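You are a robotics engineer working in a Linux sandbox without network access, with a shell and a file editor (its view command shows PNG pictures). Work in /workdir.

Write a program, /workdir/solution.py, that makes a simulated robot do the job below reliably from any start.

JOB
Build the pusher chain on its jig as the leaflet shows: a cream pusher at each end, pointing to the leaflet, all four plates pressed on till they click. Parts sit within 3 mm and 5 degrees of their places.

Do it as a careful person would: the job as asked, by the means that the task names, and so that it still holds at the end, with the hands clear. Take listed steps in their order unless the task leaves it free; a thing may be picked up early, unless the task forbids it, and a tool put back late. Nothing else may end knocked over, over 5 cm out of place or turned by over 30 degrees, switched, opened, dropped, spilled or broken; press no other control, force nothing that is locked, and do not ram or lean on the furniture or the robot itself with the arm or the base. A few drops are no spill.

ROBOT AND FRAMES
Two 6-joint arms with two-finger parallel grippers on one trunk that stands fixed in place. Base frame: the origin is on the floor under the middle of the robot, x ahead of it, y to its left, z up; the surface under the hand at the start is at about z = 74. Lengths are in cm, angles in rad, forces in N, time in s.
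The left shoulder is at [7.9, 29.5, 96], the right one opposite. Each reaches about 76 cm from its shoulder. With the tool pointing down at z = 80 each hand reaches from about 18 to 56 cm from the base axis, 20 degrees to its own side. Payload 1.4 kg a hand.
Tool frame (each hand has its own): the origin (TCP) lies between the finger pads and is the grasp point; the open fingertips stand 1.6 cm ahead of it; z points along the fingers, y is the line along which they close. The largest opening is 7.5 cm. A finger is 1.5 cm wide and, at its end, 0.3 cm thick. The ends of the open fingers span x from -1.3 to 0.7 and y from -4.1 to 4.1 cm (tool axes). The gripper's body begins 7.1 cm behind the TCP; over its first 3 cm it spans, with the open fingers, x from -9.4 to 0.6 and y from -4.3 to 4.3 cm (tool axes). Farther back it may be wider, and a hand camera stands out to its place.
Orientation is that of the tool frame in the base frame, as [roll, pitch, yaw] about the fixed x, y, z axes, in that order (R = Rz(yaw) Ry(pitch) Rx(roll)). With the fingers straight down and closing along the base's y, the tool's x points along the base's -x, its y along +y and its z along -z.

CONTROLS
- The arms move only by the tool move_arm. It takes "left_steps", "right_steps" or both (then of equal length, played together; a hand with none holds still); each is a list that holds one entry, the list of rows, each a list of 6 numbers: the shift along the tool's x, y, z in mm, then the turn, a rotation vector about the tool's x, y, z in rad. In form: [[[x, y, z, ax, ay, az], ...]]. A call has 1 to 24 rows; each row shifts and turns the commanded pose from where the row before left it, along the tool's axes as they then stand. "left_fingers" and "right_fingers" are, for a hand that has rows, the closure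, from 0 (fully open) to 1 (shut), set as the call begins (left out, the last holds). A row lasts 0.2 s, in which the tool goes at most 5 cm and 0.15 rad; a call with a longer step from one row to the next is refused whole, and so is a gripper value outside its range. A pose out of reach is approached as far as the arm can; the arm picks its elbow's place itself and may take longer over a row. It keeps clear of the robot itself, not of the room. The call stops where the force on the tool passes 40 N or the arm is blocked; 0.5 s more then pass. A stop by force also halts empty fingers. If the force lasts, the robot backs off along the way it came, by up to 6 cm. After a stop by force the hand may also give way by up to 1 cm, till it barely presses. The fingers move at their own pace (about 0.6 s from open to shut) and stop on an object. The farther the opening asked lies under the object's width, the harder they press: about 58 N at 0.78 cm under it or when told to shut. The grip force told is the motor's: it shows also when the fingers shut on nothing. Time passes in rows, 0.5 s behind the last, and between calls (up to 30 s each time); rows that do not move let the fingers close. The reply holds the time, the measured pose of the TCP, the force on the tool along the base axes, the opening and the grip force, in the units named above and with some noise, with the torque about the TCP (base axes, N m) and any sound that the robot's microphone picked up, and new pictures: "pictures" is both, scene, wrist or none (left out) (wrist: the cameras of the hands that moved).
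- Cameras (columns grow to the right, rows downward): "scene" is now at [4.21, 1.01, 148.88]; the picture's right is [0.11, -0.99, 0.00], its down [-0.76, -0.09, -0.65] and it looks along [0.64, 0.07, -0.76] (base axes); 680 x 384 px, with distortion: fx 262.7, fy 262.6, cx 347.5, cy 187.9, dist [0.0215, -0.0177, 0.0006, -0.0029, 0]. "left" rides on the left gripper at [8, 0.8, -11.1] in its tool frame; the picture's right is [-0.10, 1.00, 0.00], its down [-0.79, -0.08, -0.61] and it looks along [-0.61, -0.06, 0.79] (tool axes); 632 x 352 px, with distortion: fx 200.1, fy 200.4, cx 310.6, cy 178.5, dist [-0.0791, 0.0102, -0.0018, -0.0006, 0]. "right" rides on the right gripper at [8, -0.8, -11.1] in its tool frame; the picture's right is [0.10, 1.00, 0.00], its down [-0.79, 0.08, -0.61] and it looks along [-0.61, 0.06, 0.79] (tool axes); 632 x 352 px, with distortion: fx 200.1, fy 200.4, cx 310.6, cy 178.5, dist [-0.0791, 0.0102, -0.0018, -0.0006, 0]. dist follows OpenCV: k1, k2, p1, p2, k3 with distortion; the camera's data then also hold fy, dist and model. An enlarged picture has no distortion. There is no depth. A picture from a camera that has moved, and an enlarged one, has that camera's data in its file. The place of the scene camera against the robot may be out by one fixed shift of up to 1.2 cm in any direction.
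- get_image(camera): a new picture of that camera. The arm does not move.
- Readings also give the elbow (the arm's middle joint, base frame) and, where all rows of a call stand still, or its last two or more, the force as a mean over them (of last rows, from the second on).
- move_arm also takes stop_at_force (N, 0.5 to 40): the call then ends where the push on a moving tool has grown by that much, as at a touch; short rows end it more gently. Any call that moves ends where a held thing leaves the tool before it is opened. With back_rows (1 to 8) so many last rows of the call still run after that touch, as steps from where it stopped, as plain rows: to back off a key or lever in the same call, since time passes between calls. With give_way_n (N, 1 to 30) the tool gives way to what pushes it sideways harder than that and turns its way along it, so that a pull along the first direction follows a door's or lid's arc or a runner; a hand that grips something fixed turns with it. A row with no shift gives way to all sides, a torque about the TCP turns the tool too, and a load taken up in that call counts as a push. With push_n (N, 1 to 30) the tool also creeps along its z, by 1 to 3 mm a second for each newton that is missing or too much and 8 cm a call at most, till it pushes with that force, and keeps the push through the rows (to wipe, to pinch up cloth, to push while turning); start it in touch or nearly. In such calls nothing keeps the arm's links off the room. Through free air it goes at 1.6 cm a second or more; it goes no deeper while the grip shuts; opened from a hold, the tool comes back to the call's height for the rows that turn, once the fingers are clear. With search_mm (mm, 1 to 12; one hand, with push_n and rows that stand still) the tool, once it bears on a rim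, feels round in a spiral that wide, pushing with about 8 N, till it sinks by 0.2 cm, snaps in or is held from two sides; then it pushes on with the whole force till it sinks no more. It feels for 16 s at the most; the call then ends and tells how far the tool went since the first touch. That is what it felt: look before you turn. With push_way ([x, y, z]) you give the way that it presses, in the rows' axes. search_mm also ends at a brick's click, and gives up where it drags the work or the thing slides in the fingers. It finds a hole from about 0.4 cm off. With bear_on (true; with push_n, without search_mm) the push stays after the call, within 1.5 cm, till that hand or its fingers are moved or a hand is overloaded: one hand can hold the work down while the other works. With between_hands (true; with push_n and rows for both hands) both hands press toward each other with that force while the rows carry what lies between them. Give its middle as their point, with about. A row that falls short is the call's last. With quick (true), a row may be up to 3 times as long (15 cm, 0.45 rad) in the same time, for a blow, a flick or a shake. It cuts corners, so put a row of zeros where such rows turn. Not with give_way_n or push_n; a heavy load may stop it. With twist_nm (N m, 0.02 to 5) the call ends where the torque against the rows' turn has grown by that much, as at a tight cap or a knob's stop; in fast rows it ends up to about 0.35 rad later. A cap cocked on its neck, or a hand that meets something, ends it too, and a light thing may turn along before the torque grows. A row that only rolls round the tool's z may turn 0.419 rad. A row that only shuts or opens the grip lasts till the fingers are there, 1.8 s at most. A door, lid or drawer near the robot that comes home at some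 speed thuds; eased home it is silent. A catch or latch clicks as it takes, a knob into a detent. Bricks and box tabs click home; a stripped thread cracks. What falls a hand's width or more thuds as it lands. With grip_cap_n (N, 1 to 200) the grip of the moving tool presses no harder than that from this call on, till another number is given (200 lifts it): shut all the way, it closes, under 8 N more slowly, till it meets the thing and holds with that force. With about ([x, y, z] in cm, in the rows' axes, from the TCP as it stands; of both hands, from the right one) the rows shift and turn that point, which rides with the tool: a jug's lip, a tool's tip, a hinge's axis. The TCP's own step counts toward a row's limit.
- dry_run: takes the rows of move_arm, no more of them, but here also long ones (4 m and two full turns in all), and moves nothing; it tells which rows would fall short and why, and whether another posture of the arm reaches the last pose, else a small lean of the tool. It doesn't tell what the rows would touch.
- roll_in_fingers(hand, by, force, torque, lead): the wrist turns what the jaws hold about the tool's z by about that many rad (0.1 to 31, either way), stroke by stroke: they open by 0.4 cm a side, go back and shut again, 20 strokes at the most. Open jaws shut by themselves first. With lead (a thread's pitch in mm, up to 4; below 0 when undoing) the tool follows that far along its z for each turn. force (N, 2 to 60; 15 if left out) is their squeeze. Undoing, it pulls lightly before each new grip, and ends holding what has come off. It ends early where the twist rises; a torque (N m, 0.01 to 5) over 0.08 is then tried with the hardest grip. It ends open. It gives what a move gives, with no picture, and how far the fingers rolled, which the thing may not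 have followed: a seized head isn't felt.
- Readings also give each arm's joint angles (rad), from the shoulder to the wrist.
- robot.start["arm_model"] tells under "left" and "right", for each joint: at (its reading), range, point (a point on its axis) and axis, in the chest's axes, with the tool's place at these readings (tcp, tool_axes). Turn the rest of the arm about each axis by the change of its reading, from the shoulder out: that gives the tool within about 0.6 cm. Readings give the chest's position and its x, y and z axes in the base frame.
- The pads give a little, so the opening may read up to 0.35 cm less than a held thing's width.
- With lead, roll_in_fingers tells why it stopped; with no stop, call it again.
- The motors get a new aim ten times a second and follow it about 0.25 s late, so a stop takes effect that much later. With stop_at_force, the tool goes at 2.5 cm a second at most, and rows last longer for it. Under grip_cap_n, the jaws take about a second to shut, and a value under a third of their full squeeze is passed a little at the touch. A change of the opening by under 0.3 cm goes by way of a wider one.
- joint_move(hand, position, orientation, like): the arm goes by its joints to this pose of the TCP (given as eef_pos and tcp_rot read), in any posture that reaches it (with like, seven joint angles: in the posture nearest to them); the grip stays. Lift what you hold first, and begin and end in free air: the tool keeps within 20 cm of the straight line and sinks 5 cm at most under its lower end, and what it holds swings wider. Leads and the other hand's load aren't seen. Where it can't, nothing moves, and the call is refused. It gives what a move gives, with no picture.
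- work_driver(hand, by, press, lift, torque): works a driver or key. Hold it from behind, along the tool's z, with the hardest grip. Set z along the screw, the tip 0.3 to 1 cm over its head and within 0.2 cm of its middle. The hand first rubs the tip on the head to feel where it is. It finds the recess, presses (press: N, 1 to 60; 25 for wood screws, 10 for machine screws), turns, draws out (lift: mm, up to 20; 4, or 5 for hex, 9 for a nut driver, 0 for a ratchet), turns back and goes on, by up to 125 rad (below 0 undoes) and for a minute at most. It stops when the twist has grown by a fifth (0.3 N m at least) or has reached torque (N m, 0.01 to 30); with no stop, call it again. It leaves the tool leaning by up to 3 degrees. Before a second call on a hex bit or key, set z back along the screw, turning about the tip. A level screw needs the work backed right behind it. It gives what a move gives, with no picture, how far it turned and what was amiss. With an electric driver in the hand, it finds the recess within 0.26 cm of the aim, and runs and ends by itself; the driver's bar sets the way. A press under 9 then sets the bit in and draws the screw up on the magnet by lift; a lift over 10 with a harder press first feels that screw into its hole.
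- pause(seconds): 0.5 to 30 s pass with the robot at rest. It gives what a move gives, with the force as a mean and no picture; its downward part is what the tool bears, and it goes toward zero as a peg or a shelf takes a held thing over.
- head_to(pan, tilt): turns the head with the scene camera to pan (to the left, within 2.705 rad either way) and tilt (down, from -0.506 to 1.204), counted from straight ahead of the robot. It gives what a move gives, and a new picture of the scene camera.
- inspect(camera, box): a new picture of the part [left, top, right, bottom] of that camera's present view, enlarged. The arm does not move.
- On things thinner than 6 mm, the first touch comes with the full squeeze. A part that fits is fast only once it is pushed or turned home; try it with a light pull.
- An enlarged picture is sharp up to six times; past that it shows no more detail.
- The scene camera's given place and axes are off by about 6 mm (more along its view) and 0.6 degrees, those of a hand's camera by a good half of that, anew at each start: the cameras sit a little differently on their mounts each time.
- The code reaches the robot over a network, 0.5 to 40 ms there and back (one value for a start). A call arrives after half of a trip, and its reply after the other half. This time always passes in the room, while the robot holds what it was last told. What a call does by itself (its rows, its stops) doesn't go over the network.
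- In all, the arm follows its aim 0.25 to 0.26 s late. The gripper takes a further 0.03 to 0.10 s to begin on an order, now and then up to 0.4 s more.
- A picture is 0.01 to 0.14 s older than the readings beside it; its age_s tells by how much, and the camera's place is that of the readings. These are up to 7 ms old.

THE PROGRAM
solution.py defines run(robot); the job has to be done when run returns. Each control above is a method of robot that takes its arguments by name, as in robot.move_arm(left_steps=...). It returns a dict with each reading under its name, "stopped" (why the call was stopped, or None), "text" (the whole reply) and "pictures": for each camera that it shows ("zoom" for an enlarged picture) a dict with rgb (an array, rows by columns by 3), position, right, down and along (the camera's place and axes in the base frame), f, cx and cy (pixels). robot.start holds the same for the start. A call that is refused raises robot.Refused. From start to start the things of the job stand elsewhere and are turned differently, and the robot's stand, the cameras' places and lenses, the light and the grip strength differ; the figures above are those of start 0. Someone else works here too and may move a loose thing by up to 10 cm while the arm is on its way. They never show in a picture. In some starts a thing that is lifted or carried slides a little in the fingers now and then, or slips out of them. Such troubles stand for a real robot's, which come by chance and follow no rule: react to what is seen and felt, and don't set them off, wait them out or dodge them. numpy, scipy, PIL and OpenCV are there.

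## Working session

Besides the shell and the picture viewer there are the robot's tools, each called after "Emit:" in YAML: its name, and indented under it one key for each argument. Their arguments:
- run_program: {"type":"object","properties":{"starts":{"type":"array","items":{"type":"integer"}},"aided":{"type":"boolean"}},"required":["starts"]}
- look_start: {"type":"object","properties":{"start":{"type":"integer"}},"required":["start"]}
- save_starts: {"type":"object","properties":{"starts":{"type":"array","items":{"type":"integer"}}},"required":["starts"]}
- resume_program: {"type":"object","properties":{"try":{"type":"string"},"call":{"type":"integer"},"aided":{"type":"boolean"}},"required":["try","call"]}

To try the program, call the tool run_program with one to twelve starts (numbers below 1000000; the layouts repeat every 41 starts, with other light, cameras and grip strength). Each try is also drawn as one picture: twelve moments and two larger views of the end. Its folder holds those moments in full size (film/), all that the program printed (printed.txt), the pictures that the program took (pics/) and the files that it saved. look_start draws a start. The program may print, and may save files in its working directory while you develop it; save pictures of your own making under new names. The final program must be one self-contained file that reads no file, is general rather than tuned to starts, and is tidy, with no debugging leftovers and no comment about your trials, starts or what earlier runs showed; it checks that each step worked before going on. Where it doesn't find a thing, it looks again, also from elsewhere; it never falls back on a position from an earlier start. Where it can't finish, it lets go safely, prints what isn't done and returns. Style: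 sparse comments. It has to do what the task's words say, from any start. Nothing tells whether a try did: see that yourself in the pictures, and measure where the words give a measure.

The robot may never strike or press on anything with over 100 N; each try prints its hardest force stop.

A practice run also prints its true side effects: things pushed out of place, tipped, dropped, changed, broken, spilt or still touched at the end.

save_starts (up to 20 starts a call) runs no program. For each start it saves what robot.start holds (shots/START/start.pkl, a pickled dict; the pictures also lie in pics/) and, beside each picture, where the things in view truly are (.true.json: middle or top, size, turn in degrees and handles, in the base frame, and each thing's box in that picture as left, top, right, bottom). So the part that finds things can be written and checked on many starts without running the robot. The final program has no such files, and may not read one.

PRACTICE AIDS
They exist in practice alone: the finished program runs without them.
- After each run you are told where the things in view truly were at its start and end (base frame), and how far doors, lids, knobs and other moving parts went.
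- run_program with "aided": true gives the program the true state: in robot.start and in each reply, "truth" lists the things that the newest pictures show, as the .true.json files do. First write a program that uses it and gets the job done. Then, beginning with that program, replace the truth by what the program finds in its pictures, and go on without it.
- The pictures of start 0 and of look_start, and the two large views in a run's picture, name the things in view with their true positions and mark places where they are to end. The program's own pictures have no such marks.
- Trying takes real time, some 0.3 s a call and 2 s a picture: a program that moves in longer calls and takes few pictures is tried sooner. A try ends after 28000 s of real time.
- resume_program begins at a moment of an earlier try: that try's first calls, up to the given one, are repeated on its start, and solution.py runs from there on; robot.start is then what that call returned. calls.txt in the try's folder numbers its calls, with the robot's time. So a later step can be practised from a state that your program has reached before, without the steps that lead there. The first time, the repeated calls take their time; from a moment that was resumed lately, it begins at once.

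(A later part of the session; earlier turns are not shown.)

```bash
cd /workdir && cat src/h_arm.py src/i_grasp.py src/j_scene.py
```

```text
# ---------------------------------------------------------------- driving an arm

OPEN = 7.5
DEAD_BAND = np.array([0.0052, 0.011, 0.003, 0.002, 0.003, 0.003])
STIFFNESS = np.array([80, 80, 80, 10, 10, 10]) * 100  # N cm per rad


class Setback(Exception):
    """A step did not work out."""


def twice(look):
    """Gives a look that ends in a setback a second chance."""
    @functools.wraps(look)
    def again(*args):
        with contextlib.suppress(Setback):
            return look(*args)
        print("   AGAIN", look.__name__)  #DBG
        return look(*args)
    return again


class Arm:
    """One arm. T is where its tool truly is, goal where it should be; the command leads the goal by lead."""

    def __init__(self, robot, side):
        self.robot, self.side, self.cal = robot, side, Calibration(side)
        self.frame = View(robot.start["pictures"][side])
        self.q, self.play, self.drag, self.lead = np.zeros((4, 6))
        self.snaps, self.grip = 0, None
        self.note(robot.start)
        self.play, self.aim = np.zeros(6), self.q
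        self.goal, self.parked = self.T, False

    @property
    def T(self):
        return self.cal.hand(self.q, self.play)

    @property
    def caught(self):
        """Whether the held part has clicked home."""
        return self.grip is not None and self.snaps > 0

    def note(self, reply):
        angles = Rotation.from_euler("xyz", reply[self.side + "_tcp_rot"]).as_matrix()
        q = joints_for(self.side, pose(reply[self.side + "_eef_pos"], angles))
        self.play = np.clip(self.play + (q - self.q) / np.maximum(BACKLASH, 1e-3), -1, 1)
        self.q, self.gap = q, reply[self.side + "_finger_gap"]
        self.snaps += sum(word in str(reply.get("heard")) for word in ("snap", "click"))
        self.force = np.array(reply.get(self.side + "_mean force", reply[self.side + "_wrist_force"]))  #DBG
        if reply.get("heard"): print("   HEARD", reply["heard"])  #DBG

    def call(self, control, **arguments):
        try:
            reply = control(**arguments)
        except self.robot.Refused as refusal:
            raise Setback(f"the robot refused a call: {refusal}")
        if self.side + "_eef_pos" in reply:
            self.note(reply)
        return reply

    def send(self, aims, still=0, opening=None):
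        """Plays the commanded joint angles as rows; a stop raises Setback."""
        rows, before, last = [], self.q - BACKLASH * self.play, self.aim
        for aim in aims:
            step = inv(forward(self.side, last)) @ forward(self.side, aim)
            pieces = int(max(np.linalg.norm(step[:3, 3]) / 4.0, np.linalg.norm(rotvec(step[:3, :3])) / 0.12)) + 1
            poses = [forward(self.side, q) for q in np.linspace(last, aim, pieces + 1)]
            for A, B in zip(poses, poses[1:]):
                step = inv(A) @ B
                rows.append([*map(float, step[:3, 3] * 10), *map(float, rotvec(step[:3, :3]))])
            last = aim
        rows += [[0.0] * 6] * still
        fingers = {} if opening is None else {self.side + "_fingers": float(np.clip(1 - opening / OPEN, 0, 1))}
        self.parked = False
        for i in range(0, len(rows), 24):
            reply = self.call(self.robot.move_arm, **{self.side + "_steps": [rows[i:i + 24]]}, **fingers)
            if reply["stopped"] or "out of reach" in reply["text"] or "would meet" in reply["text"]:
                self.aim, self.goal, self.lead, self.drag = self.q, self.T, np.zeros(6), np.zeros(6)
                print("STOP", reply["stopped"], self.q, [l[-110:] for l in reply["text"].splitlines() if "reach" in l])  #DBG
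                raise Setback(f"the {self.side} arm fell short: {reply['stopped'] or 'out of reach'}")
        went = self.q - BACKLASH * self.play - before
        self.drag = np.where(np.abs(went) > 0.006, np.sign(went), self.drag + (last - self.aim - went) / DEAD_BAND).clip(-1, 1)
        self.aim = last

    def follow(self, path, still=0, opening=None):
        """Moves along joint angles, taking up the dead band of each joint that turns back."""
        aims, last, drag = [], self.aim, self.drag
        for q in path:
            step = q + self.lead - last
            way = np.sign(step) * (np.abs(step) > 0.0012)
            self.lead = self.lead + way * np.maximum(0.7 - way * drag, 0) * DEAD_BAND
            drag = (drag + (q + self.lead - last) / DEAD_BAND).clip(-1, 1)
            last = q + self.lead
            aims.append(last)
        self.send(aims, still, opening)

    def glide(self, goal, pace=1.5, still=0, opening=None):
        """A straight line to the goal, at so many cm a row."""
        start, twist = self.goal, twist_between(self.goal, goal)
        n = int(max(np.linalg.norm(twist[:3]) / pace, np.linalg.norm(twist[3:]) / 0.08)) + 1
        path = [self.cal.joints(moved(start, twist * (k + 1) / n)) for k in range(n)]
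        if leeway(np.array(path)).min() < -0.01:
            raise Setback(f"the {self.side} arm cannot reach that")
        self.goal = goal
        self.follow(path, still, opening)

    def servo(self, across=0.05, height=0.15, turn=0.6 * DEG, tries=8):
        """Works the tool toward its goal."""
        for _ in range(tries):
            miss = twist_between(self.T, self.goal)
            over = np.r_[[np.linalg.norm(miss[:2]) > across] * 2, abs(miss[2]) > height, np.abs(miss[3:]) > turn]
            if self.caught or not over.any():
                break
            step = (miss * np.where(over, 0.75, 0.25)).clip(-1, 1)
            self.lead = self.lead + self.cal.joints(moved(self.goal, step)) - self.cal.joints(self.goal)
            self.follow([self.cal.joints(self.goal)])
        print("   servo", _, twist_between(self.T, self.goal) * [10, 10, 10, 57, 57, 57])  #DBG

    def trim(self, point, across, tries=36):
        """Brings a point that rides on the tool right over its goal, by the wrist's finer steps alone."""
        for k in range(tries):
            miss = twist_between(self.T, self.goal, apply(self.T, point))[[0, 1, 5]]
            if self.caught or np.abs(miss * (1, 1, 3)).max() < across + 0.001 * k:
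                break
            X, points, axes = chain(self.side, self.q)
            slopes = np.c_[np.cross(axes, apply(X, point) - points)[:, :2], axes[:, 2]][3:].T
            step = np.linalg.solve(slopes, miss).clip(-0.012, 0.012)
            matters = np.abs(step) * np.linalg.norm(slopes * [[1], [1], [3]], axis=0) > 0.6 * across
            self.lead = self.lead + np.r_[0, 0, 0, 0.7 * step * matters]
            self.follow([self.cal.joints(self.goal)])
        print("   trim", k, miss * [10, 10, 57])  #DBG

    def bear_down(self, force):
        """Adds so many newtons to the push of the fingertips, by the joints' spring, so that they do not slide."""
        X, points, axes = chain(self.side, self.q)
        self.lead = self.lead - force * np.cross(axes, apply(X, (0, 0, TIP)) - points)[:, 2] / STIFFNESS
        self.send(np.linspace(self.aim, self.cal.joints(self.goal) + self.lead, 4)[1:], 2)

    def fingers(self, opening):
        self.send([], 4, opening)

    def route(self, goal, terrain, load):
        """Joint angles from here to the goal, no higher over the terrain than is needed."""
        start = self.goal
        ends = self.cal.joints(start), self.cal.joints(goal)
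        n = int(max(distance(start, goal) / 2.0, np.abs(ends[1] - ends[0]).max() / 0.06)) + 2
        poses = np.array([self.cal.hand(q) for q in np.linspace(*ends, n + 1)])
        poses[:, 2, 3] = np.linspace(start[2, 3], goal[2, 3], n + 1)
        lift = np.maximum(terrain.depth(poses, np.r_[finger_points(round(self.gap, 1)), load], 1.5) + 1.3,
                          terrain.depth(poses, BULK, 2.0) + 1.5).clip(0)
        apart = np.abs(np.arange(n + 1) - np.arange(n + 1)[:, None])
        lift = (lift - np.maximum(apart - 1, 0) * 0.8).max(1)
        lifted = [raised(X, h) for X, h in zip(poses, lift)]
        rise = [raised(start, h) for h in np.arange(1.5, lift[0], 1.5)]
        fall = [raised(goal, h) for h in np.arange(0, lift[-1], 1.5)][::-1]
        return [self.within_reach(X) for X in rise + lifted + fall]

    def within_reach(self, X):
        """Joint angles for a pose, which is drawn in toward the shoulder if it is too far out."""
        inward = unit((shoulder(self.side) - X[:3, 3]) * (1, 1, 0))
        for way in np.arange(0, 15, 0.3):
            q = self.cal.joints(shifted(X, inward * way))
            if q[2] > LOWEST[2]:
                break
        return q.clip(LOWEST, HIGHEST)

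    def travel(self, goal, terrain, load=np.zeros((0, 3)), opening=None):
        if leeway(self.cal.joints(goal)) < 0:
            raise Setback(f"the {self.side} arm cannot reach that")
        path = self.route(goal, terrain, load)
        self.goal, self.lead = goal, self.drag * DEAD_BAND
        self.follow(path, 1, opening)
        if np.abs(self.aim - self.q).max() > 0.045:
            self.aim = self.q + self.drag * DEAD_BAND
            self.lead = self.aim - self.cal.joints(goal)

    def camera(self, values=None):
        return self.cal.hand(self.q, self.play, values) @ self.cal.lens(values)

    def look(self, point=None, half=None):
        """A picture: the whole view, or so many cm to either side of a point."""
        if point is None:
            picture = self.call(self.robot.get_image, camera=self.side)["pictures"][self.side]
        else:
            self.frame.X = self.camera()
            wide = min(half * self.frame.scale(point) / self.frame.size[0], 0.5) * self.frame.size
            middle = self.frame.project(point)[0].clip(wide, self.frame.size - wide)
            box = [int(v) for v in (*(middle - wide), *(middle + wide))]
            picture = self.call(self.robot.inspect, camera=self.side, box=box)["pictures"]["zoom"]
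        view = View(picture, self.camera())
        view.blockers = [(gripper(round(self.gap, 1)), inv(self.cal.lens()))]
        return view


# ---------------------------------------------------------------- choosing grasps

PITCHES = np.arange(-45, 31, 7.5) * DEG
SLACK = 1.0
MIDDLE = {PIN: (0, 0, 0.8), INNER: (0, 0, 0.9), PLAIN: (0, 0, 0.15), PUSHER: (0, 1.1, 0.4)}


def hold(point, closing, pitch, depth):
    """The tool's pose whose pads are centred on the point, with the fingertips' lowest corner at the depth."""
    R = tool(closing, pitch)
    levels = np.linspace(TIP, -2, 73)
    edges = [np.c_[x, 0 * levels, levels] @ R.T for x in (finger_section(levels, 0)[2], 0 * levels + TIP_FRONT)]
    lowest = min(e[0, 2] for e in edges)
    tip = np.linspace(edges[0][0], edges[1][0], 25)
    sides = [np.r_[tip[::way], e] if e[0, 2] > lowest + 1e-6 else e for e, way in zip(edges, (-1, 1))]
    middle = np.mean([[np.interp(lowest + point[2] - depth, s[:, 2], s[:, i]) for i in (0, 1)] for s in sides], 0)
    return pose([point[0] - middle[0], point[1] - middle[1], depth - lowest], R)


class Grasp:
    """The tool's pose G in a held part's frame. A skewed grasp starts from another pose and swings the part round."""

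    def __init__(self, G, width, risk, pivot, skew):
        self.G, self.width, self.risk = G, width, risk
        self.start = moved(G, np.r_[0, 0, 0, UP * skew], np.array(pivot))
        self.span = round(width / np.cos(skew) + 1.9 * abs(np.tan(skew)), 2)


@functools.cache
def grasps_of(kind):
    along, across = 90 * DEG, 0.0
    ways = {
        PIN: [((0, 0, 1.3), along, 0.65, 4.38, 0, 0)]
        + [((x, 0, 1.3), a * DEG, 0.65, 0.78, 1.2, 0) for x in (-HALF, HALF) for a in range(0, 180, 20)],
        INNER: [((0, 0, 1.4), along, 0.55, 5.4, 0.4, 0)]
        + [((x, 0, 1.4), across, 0.45, 1.8, 0.5 * abs(x) + abs(skew) / 10, skew * DEG)
           for x in (0, -1.5, 1.5) for skew in (0, -20, 20, -40, 40)],
        PLAIN: [((x, 0, max(d, -0.05) + 0.17), closing, d, width, risk + 0.3 * abs(x) + extra, 0)
                for x, closing, width, risk in ((0, across, 1.8, 0), (-1, across, 1.8, 0), (1, across, 1.8, 0), (0, along, 5.4, 0.8))
                for d, extra in ((-0.15, 0), (0, 0.15), (0.1, 1.5))]
        + [((0, 0, 0.17), across, 0, 1.8, 4, skew * DEG) for skew in (-30, 30)],
        PUSHER: [((0, y, 0.9), along, 0.48, 1.2, 0.2 * abs(y - 1.9), 0) for y in (0.6, 1.9, 3.2, 4.5)]
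        + [((0, 3.8, 0.9), along, 0.48, 1.2, 4, skew * DEG) for skew in (-30, 30)],
    }[kind]
    found = []
    for (point, closing, depth, width, risk, skew), pitch, turn in itertools.product(ways, PITCHES, (0, np.pi)):
        G = hold(point, closing + turn, pitch, depth)
        if SHAPES[kind].gap(apply(G, finger_points(width + SLACK))).min() > 0.12 and (not skew or pitch < -25 * DEG):
            lean = (pitch / (30 * DEG)) ** 2 * (0.7 if pitch < 0 else 0.3) * (1.7 if kind in (PLAIN, INNER) else 1)
            found.append(Grasp(G, width, risk + lean, point, skew))
    return np.array(found)


def reach_cost(arm, poses):
    """Rises as the poses, or those 5 cm above them, come near the arm's limits or its own shoulder."""
    above = poses.copy()
    above[..., 2, 3] += 5
    q = np.stack([arm.cal.rough_joints(poses), arm.cal.rough_joints(above)])
    room = np.minimum(leeway(q), (q[..., 2] - 0.58) * 0.6).min(0)
    lens = (poses @ (10.4, 0, -12.5, 1))[..., :2]
    column = np.linalg.norm(lens - shoulder(arm.side)[:2], axis=-1)
    cost = 0.8 * (1 - room / 0.25).clip(0) ** 2 + 30 * (0.05 - room).clip(0)
    cost += 0.25 * (15 - column).clip(0) + 2 * (q[0, ..., 2] - 2.45).clip(0)
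    return np.where((leeway(q).min(0) > 0.05) & (column > 9.5), cost, np.inf)


def room_cost(terrain, poses, widths):
    """Rises as the open fingers come near anything; infinite where the hand does not fit."""
    cost = np.where(terrain.depth(poses, BULK, 1.0) > -0.7, np.inf, 0.0)
    for width in np.unique(widths):
        these = np.flatnonzero((widths == width) & np.isfinite(cost))
        shut = terrain.depth(poses[these], finger_points(width), 0.1)
        depths = [terrain.depth(poses[these], finger_points(width + SLACK), grow) for grow in (0.1, 0.3, 0.5)]
        cost[these] += np.where((shut > 0.09) | (depths[0] > 0.22), np.inf, 0)
        cost[these] += 6 * (depths[0] - 0.07).clip(0) + 1.2 * (depths[1] > 0.2) + 0.3 * (depths[2] > 0.2)
    return cost


def trunk_cost(arm, X):
    """The robot keeps the hand, as if it were wide open, off its trunk and shoulder."""
    if X[0, 3] > 32:
        return 0.0
    hull = apply(forward(arm.side, arm.cal.rough_joints(X)), np.r_[BULK, finger_points(OPEN)[::3]])
    gap = min(TRUNK.gap(hull).min(), np.linalg.norm(hull[:, :2] - shoulder(arm.side)[:2], axis=1).min() - 6.5)
    return 1.5 * max(2.2 - gap, 0) if gap > 0.7 else np.inf


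def grasp_costs(arm, poses, widths, terrain):
    cost = reach_cost(arm, poses)
    able = np.flatnonzero(np.isfinite(cost))
    cost[able] += room_cost(terrain, poses[able], widths[able]) + [trunk_cost(arm, X) for X in poses[able]]
    return cost


def backward(T):
    """The way out of a grasp: as near to straight up as the pads allow."""
    return unit(UP - T[:3, 1] * T[2, 1])


# ---------------------------------------------------------------- the bench as the scene camera sees it

SWEEP_HEIGHT = TABLE + 0.5
LEAST_SCORE = {PUSHER: 0.6, INNER: 0.4, PIN: 0.48, PLAIN: 0.58}
MIDRIFF = [(x, y, PLATE) for x in np.linspace(-1.1, 1.1, 12) for y in np.linspace(-0.5, 0.5, 5)]
FACES = {PIN: np.array(MIDRIFF), PLAIN: np.array(MIDRIFF), INNER: np.add(MIDRIFF, (0, 0, INNER_TOP - PLATE)),
         PUSHER: np.array([(x, y, BAR_TOP) for x in (-0.25, 0.25) for y in (1, 1.4, 3, 3.7, 4.4, 5.1, 5.8)])}


class Part:
    def __init__(self, kind, X, cov, score=0.0):
        self.kind, self.shape, self.X, self.cov, self.score = kind, SHAPES[kind], X, cov, score
        self.seat, self.twin, self.failures, self.checked = None, None, 0, False

    @property
    def middle(self):
        return apply(self.X, MIDDLE[self.kind])

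    def overlaps(self, other):
        """Whether the two would fill much the same room."""
        points = apply(inv(other.X) @ self.X, surface_points(self.kind))
        above = np.clip(points[:, 2], 0.05, 0.25)
        return (other.shape.gap(np.c_[points[:, :2], above]) < 0.45).mean() > 0.55


def echoes(kind, X, eye, known):
    """Whether a part at X would be one of the known ones over again, at another distance from the eye."""
    ray = (eye - X[:3, 3]) / (eye[2] - X[2, 3])
    return any(p.kind == kind and Part(kind, shifted(X, ray * (p.X[2, 3] - X[2, 3])), None).overlaps(p) for p in known)


def things(parts):
    return [(p.shape, p.X) for p in parts]


def rough_jig(view):
    box, cell = (15, 85, -50, 50), 0.4
    stances = [pose(R=rz(yaw * DEG)) for yaw in range(-120, -59, 3)]
    guesses = sweep(view, direction_maps(view, box, TABLE, cell), box, TABLE, cell, FIXTURE, stances, 3)
    return max((fit(FIXTURE, X, [view], spread(0.8, 0.8, 0.8, 2)) for _, X in guesses), key=lambda f: f.score)


def table_maps(view, jig):
    """Where the table top is, and the heights of the table with the leaflet that leans on it."""
    step = 5
    x, y = np.meshgrid(*(CORNER[i] + np.arange(0, CELLS[i], step) * CELL for i in (0, 1)), indexing="ij")
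    points = np.stack([x, y, np.full(x.shape, TABLE)], -1)
    colour = view.sample(view.project(points.reshape(-1, 3)).reshape(*x.shape, 2))
    hue = colour / (colour.sum(2, keepdims=True) + 1)
    across, behind, _ = np.moveaxis(apply(inv(jig), points), -1, 0)
    usual = np.median(hue[(np.abs(across) > 24) & (np.abs(across) < 40) & (np.abs(behind + 7) < 10)], axis=0)
    foreign = np.linalg.norm(hue - usual, axis=2) > 0.55 * np.linalg.norm(usual - 1 / 3)
    foreign &= ~((np.abs(across - 1.8) < 20) & (behind > RACK[2] - 1) & (behind < 8.5))
    large = cv2.morphologyEx(foreign.astype(np.uint8), cv2.MORPH_OPEN, np.ones((9, 15)))
    run = (large * (behind > 4) * (np.abs(across) < 48)).cumsum(0) * step * CELL
    heights = cv2.dilate(TABLE + np.where(run > 0, 2.5 + 1.9 * run, 0).clip(max=28), np.ones((1, 5)))
    return (np.kron(a, np.ones((step, step))) for a in (1.0 - large, heights))


def rest(kind, X, eye, terrain):
    """Slides a pose along the line of sight until the part lies on the terrain."""
    ray = (eye - X[:3, 3]) / (eye[2] - X[2, 3])
    heights = np.arange(-0.7, 5, 0.1)
    poses = np.array([shifted(X, ray * h) for h in heights])
    return poses[np.argmax(terrain.depth(poses, surface_points(kind), -0.2) < 0.05)]


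def face_share(view, kind, X, others=()):
    """How much of a part's top face has one even colour of the right kind."""
    points = apply(X, FACES[kind])
    points = points[view.shows(points, [(SHAPES[kind], raised(X, -0.1)), *others])]
    if len(points) < len(FACES[kind]) / 5:
        return 0.7
    colour = view.sample(view.project(points)[None])[0]
    light = colour.sum(1) + 1
    hue = colour / light[:, None]
    right = hue[:, 2] > np.maximum(hue[:, 0] + 0.09, hue[:, 1] + 0.07) if kind == INNER else np.linalg.norm(hue - 1 / 3, axis=1) < 0.085
    return (right & (np.abs(np.log(light / np.median(light))) < 0.25)).mean()


def likeness(view, kind, found, others, lenience):
    """A fit's score; short of a clear match, less for a wrong face and for long edges that match without the ends."""
    if lenience > 0.5 and min(found.score, found.ends) > 0.8:
        return found.score
    face = face_share(view, kind, found.X, others) + lenience * (0.35 if kind == PLAIN else 1)
    return found.score * min(face, 1) * min(found.ends + 0.6, 1)


def mirrored(X, eye):
    """The other lean of a plate that looks the same from the eye."""
    top = apply(X, (0, 0, PLATE))
    ray = unit(eye - top)
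    R = (np.eye(3) - 2 * np.outer(ray, ray)) @ X[:3, :3] * (1, 1, -1)
    return pose(top - R[:, 2] * PLATE, R)


def hanging(kind, X, terrain):
    """The gap under the higher half of a leaning part."""
    points = apply(X, surface_points(kind))
    upper = points[(points - apply(X, MIDDLE[kind]))[:, :2] @ X[:2, 2] <= 0]
    return max((upper[:, 2] - terrain.under(upper, 0.3)).min(), 0)


def candidates(view, maps, box, kind, terrain, table, others):
    """Places in the box where a part of this kind fits the picture."""
    eye, flat, tried = view.X[:3, 3], kind in (PLAIN, PUSHER), 0
    for worth, X in sweep(view, maps, box, SWEEP_HEIGHT, 0.2, SHAPES[kind], stances_of(kind), 60):
        if worth < 0.27 or tried > 6 or not table[tuple(Terrain.cells(X[:3, 3]))] or face_share(view, kind, X) < 0.45:
            continue
        tried += 1
        found = fit(SHAPES[kind], rest(kind, X, eye, terrain), [view], spread(0.25, 0.3, 7 if flat else 1.5, 4), others)
        if found.share > 0.5 and unit(eye - found.X[:3, 3]) @ found.X[:3, 2] > 0.25:
            score = likeness(view, kind, found, others, 0.3) * min(found.share + 0.2, 1)
            part = Part(kind, rest(kind, found.X, eye, terrain), spread(0.6, 0.4, 7 if flat else 2, 4), score)
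            part.dbg = found.score, found.ends, face_share(view, kind, found.X, others), found.share  #DBG
            if kind == PLAIN and tilt_of(mirrored(found.X, eye)) < 65 * DEG:
                part.twin = rest(kind, mirrored(found.X, eye), eye, terrain)
            yield part


def recognise(tiles, terrain, table, jig, known, mishaps):
    """Adds the best matches in the (view, box) tiles to the known parts; those that led to mishaps rank lower."""
    parts, terrain = list(known), Terrain(terrain.heights, things(p for p in known if p.seat))
    maps = [direction_maps(view, box, SWEEP_HEIGHT, 0.2) for view, box in tiles]
    for kind, count in COUNT.items():
        if sum(p.kind == kind for p in parts) == count:
            continue
        others = [(FIXTURE, jig)] + things(p for p in parts if p.kind == PUSHER and kind in (INNER, PIN))
        found = [p for (view, box), m in zip(tiles, maps) for p in candidates(view, m, box, kind, terrain, table, others)
                 if not echoes(kind, p.X, view.X[:3, 3], known)]
        for part in found:
            part.failures = sum(m.kind == kind and part.overlaps(m) for m in mishaps)
            part.score *= 0.9 ** part.failures
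        hidden = sum(p.kind == INNER and p.seat is not None for p in known) == COUNT[INNER]
        for part in sorted(found, key=lambda p: -p.score):
            room = not any(part.overlaps(p) for p in parts if not (hidden and p.kind == PIN))
            if room and part.score > LEAST_SCORE[kind] and sum(p.kind == kind for p in parts) < count:
                parts.append(part)
        print("  ", kind, np.round([p.score for p in parts if p.kind == kind], 2), "next", round(max([p.score for p in found if not any(p.overlaps(q) for q in parts)], default=0), 2), end="")  #DBG
    print()  #DBG
    for part in parts:
        if part.twin is not None and part not in known:
            under = Terrain(terrain.heights, things(p for p in parts if p is not part))
            if hanging(PLAIN, part.X, under) > hanging(PLAIN, part.twin, under) + 0.2:
                part.X, part.twin = part.twin, part.X
    return parts
```

```bash
cd /workdir && cat src/k_bench.py src/l_plan.py
```

```text
# ---------------------------------------------------------------- what is known of the bench

SEEN_TILT = 0.56 * DEG


class Bench:
    """The jig, the table and the parts. The jig is the anchor: both arms are calibrated against it."""

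    def __init__(self, robot):
        self.robot, self.parts, self.mishaps, self.rise, self.searches = robot, [], [], 0.0, 0
        self.arms = [Arm(robot, side) for side in SIDES]
        self.jig, self.ground, self.uncalibrated = None, Terrain(np.full(CELLS, TABLE)), list(self.arms)
        self.focus = None

    def prepare(self):
        """Finds the jig and calibrates the arms, as far as that has not been done."""
        if self.jig is None:
            self.find_jig()
        if self.uncalibrated:
            self.survey()
        while self.uncalibrated:
            self.calibrate(self.uncalibrated[0])
            self.uncalibrated.pop(0)

    def terrain(self, without=None):
        return Terrain(self.ground.heights, things(p for p in self.parts if p is not without))

    def others(self, without=None):
        return [(FIXTURE, self.jig)] + things(p for p in self.parts if p is not without)

    def loose(self):
        return [p for p in self.parts if not p.seat]

    def neighbours(self, part):
        return [p for p in self.loose() if p is not part and np.linalg.norm(p.middle - part.middle) < 7.5]

    def lacks(self, kind):
        return sum(p.kind == kind for p in self.parts) < COUNT[kind]

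    def park(self, but=None):
        for arm in self.arms:
            if arm is not but and not arm.parked:
                s = -SIDES[arm.side]
                arm.travel(pose([13.5, 50 * s, 96], tool(70 * DEG * s, -15 * DEG)), self.terrain())
                arm.parked = True

    def scene(self, box=None):
        """The scene camera's whole view, or its view of a box on the table."""
        if box is None:
            picture = self.robot.get_image(camera="scene")["pictures"]["scene"]
        else:
            uv = self.whole.project([(x, y, TABLE + 1) for x in box[:2] for y in box[2:]]).clip(0, self.whole.size)
            picture = self.robot.inspect(camera="scene", box=[int(v) for v in (*uv.min(0), *uv.max(0))])["pictures"]["zoom"]
        view = View(picture)
        view.X = raised(view.X, self.rise)
        return view

    def find_jig(self):
        self.park()
        for pan, tilt in ((0, 1.05), (0, 0.9), (0.3, 1.0), (-0.3, 1.0)):
            self.whole = View(self.robot.head_to(pan=pan, tilt=tilt)["pictures"]["scene"])
            rough = rough_jig(self.whole)
            x, y = rough.X[:2, 3]
            found = best_fit(3, 0.7, FIXTURE, rough.X, [self.scene((x - 21, x + 9, y - 23, y + 19))], spread(0.4, 0.6, 0.6, 0.6))
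            if found.score > 0.5:
                self.jig, self.rise = pose([*found.X[:2, 3], TABLE], rz(yaw_of(found.X))), TABLE - found.X[2, 3]
                self.whole.X = raised(self.whole.X, self.rise)
                table, heights = table_maps(self.whole, self.jig)
                self.table, self.ground = Terrain(table), Terrain(heights, [(FIXTURE, self.jig)])
                self.ground.stamp(TRUNK, np.eye(4))
                return
        raise Setback("the jig is nowhere to be seen")

    def survey(self):
        """Finds all loose parts anew with the scene camera."""
        self.park()
        x, y = self.jig[:2, 3]
        boxes = [(x + a, x + b, y + c, y + d) for a, b in ((-27, -4), (-11, 12)) for c, d in ((-30, 2), (-6, 26))]
        boxes += [(x + a, x + b, y + c, y + d) for a, b in ((-27, 2), (-5, 26)) for c, d in ((-61, -23), (19, 57))]
        boxes += [(x + 5, x + 26, y - 30, y + 26)]
        tiles = [(self.scene(box), box) for box in boxes]
        seated = [p for p in self.parts if p.seat]
        self.parts = recognise(tiles, self.ground, self.table.heights, self.jig, seated, self.mishaps)
        for part in self.parts[len(seated):]:
            part.cov = part.cov + spread(0.012 * distance(part.X, self.jig), 0, 0, 0)
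        report_parts(self)  #DBG

    def hover(self, place):
        """Brings a hand's camera to where it sees the place, and returns that arm, if one can get there."""
        arm = self.arms[int(place[1] < 0)]
        for station in self.stations(arm, place[None], 1):
            self.park(but=arm)
            arm.travel(station, self.terrain(), opening=OPEN)
            return arm

    def search(self, kind):
        """Looks over the table with the hands' cameras until no part of this kind is missing."""
        self.searches += 1
        places = [self.jig[:3, 3] + (x, y, 0) for x in (-20, -6, 8, 22) for y in range(-48, 49, 16)]
        for place in sorted(places, key=lambda p: np.linalg.norm(p - self.jig[:3, 3] + (8, 0, 0))):
            arm = self.lacks(kind) and self.hover(place)
            if arm:
                tile = arm.look(place, 20), (place[0] - 10, place[0] + 10, place[1] - 11, place[1] + 11)
                self.parts = recognise([tile], self.ground, self.table.heights, self.jig, self.parts, self.mishaps)

    def stations(self, arm, targets, count):
        """Poses from which the hand's camera sees the targets, each as unlike the others as can be."""
        terrain, s, poses = self.terrain(), -SIDES[arm.side], []
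        for target in targets[RNG.integers(len(targets), size=1500)]:
            R = tool(s * RNG.uniform(-110, 110) * DEG, RNG.uniform(-30, 20) * DEG, RNG.uniform(-10, 10) * DEG)
            sight = R @ arm.cal.mount[:3, 2] + RNG.uniform(-0.25, 0.25, 3)
            height = RNG.uniform(10, 15) + (R @ arm.cal.mount[:3, 3])[2]
            poses.append(pose(target + sight * height / min(sight[2], -0.5) - R @ arm.cal.mount[:3, 3], R))
        poses = np.array(poses)
        poses = poses[(reach_cost(arm, poses) < 0.6) & (poses[:, 0, 3] > 27) & (terrain.depth(poses, np.r_[BULK, finger_points(OPEN)], 3.0) < -4)]
        if not len(poses):
            return poses
        q = arm.cal.rough_joints(poses) * (2, 2, 2, 2, 2, 1)
        chosen = [np.argmin(np.linalg.norm(q - q.mean(0), axis=1))]
        while len(chosen) < count:
            chosen.append(np.argmax(np.linalg.norm(q[:, None] - q[chosen], axis=2).min(1)))
        return poses[chosen]

    def calibrate(self, arm):
        self.park(but=arm)
        terrain, s = self.terrain(), -SIDES[arm.side]
        for opening, y in ((2.2, 32), (OPEN, 32), (2.2, 40)):
            arm.travel(pose([self.jig[0, 3] - 15, y * s, 90], tool(0)), terrain, opening=opening)
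            view = arm.look(apply(arm.T, (0, 0, -0.5)), 4 + opening / 2.5)
            view.X, view.blockers = arm.cal.lens(), []
            arm.cal.learn(own_fingers(round(arm.gap, 2)), np.eye(4), view, arm.cal.lens, UP * TIP, spread(0.02, 0.04, 0.6, 0.6), 0.55)
        seen, learnt = moved(self.jig, np.r_[0, 0, 0, 0, SEEN_TILT, 0]), 0
        for station in self.stations(arm, apply(self.jig, [(-8 * s, -3, 1), (0, -3, 1)]), 14):
            try:
                arm.travel(station, terrain)
            except Setback:
                continue
            learnt += arm.cal.learn(FIXTURE, seen, arm.look(), arm.camera, seen[:3, 3], VIEW_NOISE, 0.4, things(self.parts))
            arm.goal = arm.T
            if learnt == 8:
                break
        if learnt < 4:
            raise Setback(f"the {arm.side} hand's camera does not make out the jig")

    def locate(self, arm, part):
        """Refines a loose part's pose with the hand's camera, and tells whether it is there."""
        view = arm.look(part.middle, 7 if part.kind == PUSHER or part.cov[0, 0] > 0.1 else 5.5)
        others = [(shape, raised(X, -0.25)) for shape, X in self.others(part)]
        fits = [best_fit(3, 0.75, part.shape, X, [view], part.cov, others, part.middle, rounds=3)
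                for X in (part.X, part.twin) if X is not None]
        found = max(fits, key=lambda f: f.score * min(f.share + 0.5, 1))
        log(f"locate {part.kind} {np.array([f.score for f in fits])} ends {found.ends:.2f} face {face_share(view, part.kind, found.X, others):.2f} share {found.share:.2f} tilt {tilt_of(found.X) / DEG:.1f} z {found.X[2, 3]:.2f} d {twist_between(part.X, found.X) * [10, 10, 10, 57, 57, 57]}", view, [(part.shape, found.X)])  #DBG
        if likeness(view, part.kind, found, others, 0.8) < LEAST_SCORE[part.kind] or found.share < 0.25:
            return part.checked and found.share < 0.45
        if echoes(part.kind, found.X, view.X[:3, 3], [p for p in self.parts if p.seat]):
            return False
        part.cov = np.linalg.inv(np.linalg.inv(part.cov) + found.info / 25) + spread(0.13, 0.13, 0.5, 0.5)
        part.X, part.twin, part.checked = found.X, None, True
        return True

    def confirm(self, arm, part):
        self.focus = part
        if not (self.locate(arm, part) or self.locate(arm, part)):
            raise Setback(f"one {part.kind} is not where it was seen")

    def check_neighbours(self, arm, part):
        for other in self.neighbours(part):
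            self.locate(arm, other)


# ---------------------------------------------------------------- planning a transfer

DETOUR = 1.5
LINK = np.array([(-HALF, 0, 0), (HALF, 0, 0)])


class Move:
    """An arm takes a part by a grasp and sets it down at the pose X, a seat or a free spot, for the sake of the part goal."""

    def __init__(self, part, cost=np.inf, arm=None, grasp=None, X=None, seat=None):
        self.part, self.cost, self.arm, self.grasp, self.X, self.seat = part, cost, arm, grasp, X, seat
        self.goal = part

    @property
    def start(self):
        return self.part.X @ self.grasp.start


def behind(x, y):
    return (x > BASE[0] - 2) & (x < BASE[1] + 2) & (y > BASE[3])


def free_spots(bench, kind, terrain, count):
    """Level places for a part on the table or the rack, with the cost of lying near the table's edge."""
    n = 8000
    poses = np.tile(bench.jig, (n, 1, 1))
    poses[:, :3, :3] = Rotation.from_rotvec(np.outer(RNG.integers(24, size=n) * 15 * DEG, UP)).as_matrix()
    poses[:, :2, 3] += np.c_[RNG.uniform(-24, 6, n), RNG.normal(0, 25, n)]
    points = surface_points(kind)[::2] @ poses[:, :3, :3].swapaxes(1, 2) + poses[:, None, :3, 3]
    high, low = terrain.under(points, 1.0).max(1), terrain.under(points, -0.5).min(1)
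    poses[:, 2, 3] = low
    level = (high - low < 0.03) & (low < TABLE + 0.7) & (bench.table.under(points, -2.0).min(1) > 0)
    chosen = np.flatnonzero(level & ~behind(*apply(inv(bench.jig), points).T[:2]).any(0))[:count]
    return poses[chosen], 0.6 * (1 - bench.table.under(points[chosen], -5.0).min(1))


def covered(part, terrain):
    points = apply(part.X, surface_points(part.kind))
    return (terrain.under(points, -0.1) > points[:, 2] + 0.5).mean()


def plan(bench, part, seats):
    """The cheapest next move of a part toward one of the seats; with no seats, to any free spot."""
    grasps, terrain = grasps_of(part.kind), bench.terrain(part)
    G, width, risk, start, span = (np.array([getattr(g, name) for g in grasps]) for name in ("G", "width", "risk", "start", "span"))
    doubt = 20 * max(covered(part, terrain) - 0.05, 0) + part.failures
    whims = np.random.default_rng(part.failures).random((2, len(G))) * min(part.failures, 3)
    take, give, best = {}, {}, Move(part)
    for arm, whim in zip(bench.arms, whims):
        take[arm] = risk + grasp_costs(arm, part.X @ start, span, terrain) + doubt + whim
        give[arm] = np.full(len(G), np.inf)
        for seat in seats:
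            for turn in seat.turns:
                X = bench.jig @ seat.pose(seat.release, turn)
                cost = grasp_costs(arm, X @ G, width, terrain) + risk
                give[arm] = np.minimum(give[arm], cost)
                g = np.argmin(take[arm] + cost)
                if take[arm][g] + cost[g] < best.cost:
                    best = Move(part, take[arm][g] + cost[g], arm, grasps[g], X, seat)
    least = min(t.min() for t in take.values())
    if best.cost <= least + DETOUR or least == np.inf:
        return best
    spots, edge = free_spots(bench, part.kind, terrain, 400)
    edge += 0.01 * np.linalg.norm(spots[:, :2, 3] - (part.X[:2, 3] + bench.jig[:2, 3]) / 2, axis=1)

    def leg(costs, at, exact):
        """For each spot, the least cost over arms and grasps, and which arm and grasp have it."""
        table = np.full((len(at), len(bench.arms), len(G)), np.inf)
        for a, arm in enumerate(bench.arms):
            some = np.argsort(costs[arm])[:min(np.isfinite(costs[arm]).sum(), 60)]
            table[:, a, some] = costs[arm][some] + (
                grasp_costs(arm, at[0] @ G[some], width[some], terrain) if exact else reach_cost(arm, at[:, None] @ G[some]))
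        table = table.reshape(len(at), -1)
        return table.min(1), table.argmin(1)

    def both(at, exact):
        first, which = leg(take, at, exact)
        second = leg({arm: give[arm] + risk for arm in give}, at, exact)[0].clip(max=30) if seats else 0
        return first + second + DETOUR, which

    bound = both(spots, False)[0] + edge if len(spots) else []
    for i in np.argsort(bound)[:40]:
        if bound[i] >= best.cost:
            break
        cost, which = both(spots[i:i + 1], True)
        a, g = divmod(which[0], len(G))
        if cost[0] + edge[i] < best.cost:
            best = Move(part, cost[0] + edge[i], bench.arms[a], grasps[g], spots[i])
    return best


def best_move(bench, part, seats):
    """The part's own next move, or that of a neighbour which is better taken out of its way first."""
    best = plan(bench, part, seats)
    for other in bench.neighbours(part) if best.cost > 2 * DETOUR else ():
        without = copy.copy(bench)
        without.parts = [p for p in bench.parts if p is not other]
        then = plan(without, part, seats).cost + 1
        if then + DETOUR < best.cost:
            move = plan(bench, other, ())
            move.cost, move.goal = move.cost + then, part
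            best = min(best, move, key=lambda m: m.cost)
    return best


class Seat:
    """A place in the chain, in the jig's frame. A part coming down may first touch at entry and is let go at release."""

    def __init__(self, kind, x, z, entry, release):
        self.kind, self.x, self.z, self.entry, self.release = kind, x, z, entry, release
        self.turns = (0,) if kind == PUSHER else (0, np.pi)

    def pose(self, z=None, turn=0):
        return pose([self.x, 0, self.z if z is None else z], rz(turn))

    def misfit(self, jig, X):
        """How far a part at X lies beside this seat, and how far its highest edge lies above it."""
        D = inv(jig @ self.pose()) @ X
        ends = [apply(D @ pose(R=rz(turn)), LINK) - LINK for turn in self.turns]
        aside = min(np.linalg.norm(miss[:, :2], axis=1).max() for miss in ends)
        return aside, apply(D, lift_to(stadium(HALF, RADIUS, 2), 0))[:, 2].max()

    def takes(self, jig, X):
        """Whether a part at X is in this seat, or for a plate, on its pins and ready to be pressed."""
        aside, proud = self.misfit(jig, X)
        most = {PIN: (0.2, 0.2), INNER: (0.4, 0.55)}.get(self.kind, (0.4 - 0.3 * proud, 0.9))
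        return aside < most[0] and -0.5 < proud < most[1]


PIN_SEATS = [Seat(PIN, x, FLOOR, FRAME, FLOOR) for x in POCKETS]
INNER_SEATS = [Seat(INNER, x + PITCH, FLOOR + PLATE, FLOOR + PIN_TOP, FLOOR + PLATE) for x in POCKETS]
PLAIN_SEATS = [Seat(PLAIN, x, FLOOR + SHOULDER, FLOOR + PIN_TOP, FLOOR + 2.42) for x in POCKETS[1:3]]
PUSHER_SEATS = [Seat(PUSHER, x, FLOOR + SHOULDER, FLOOR + PIN_TOP, FLOOR + 2.42) for x in POCKETS[::3]]
STAGES = PIN_SEATS, INNER_SEATS, PLAIN_SEATS, PUSHER_SEATS


def astray(bench, part):
    """Whether a part lies on the jig, or behind it, where the growing chain would bar the hand."""
    x, y, _ = apply(inv(bench.jig) @ part.X, surface_points(part.kind)).T
    return (((x > BASE[0] - 0.5) & (x < BASE[1] + 0.5) & (y > BASE[2] + 0.5)) | behind(x, y)).any()
```

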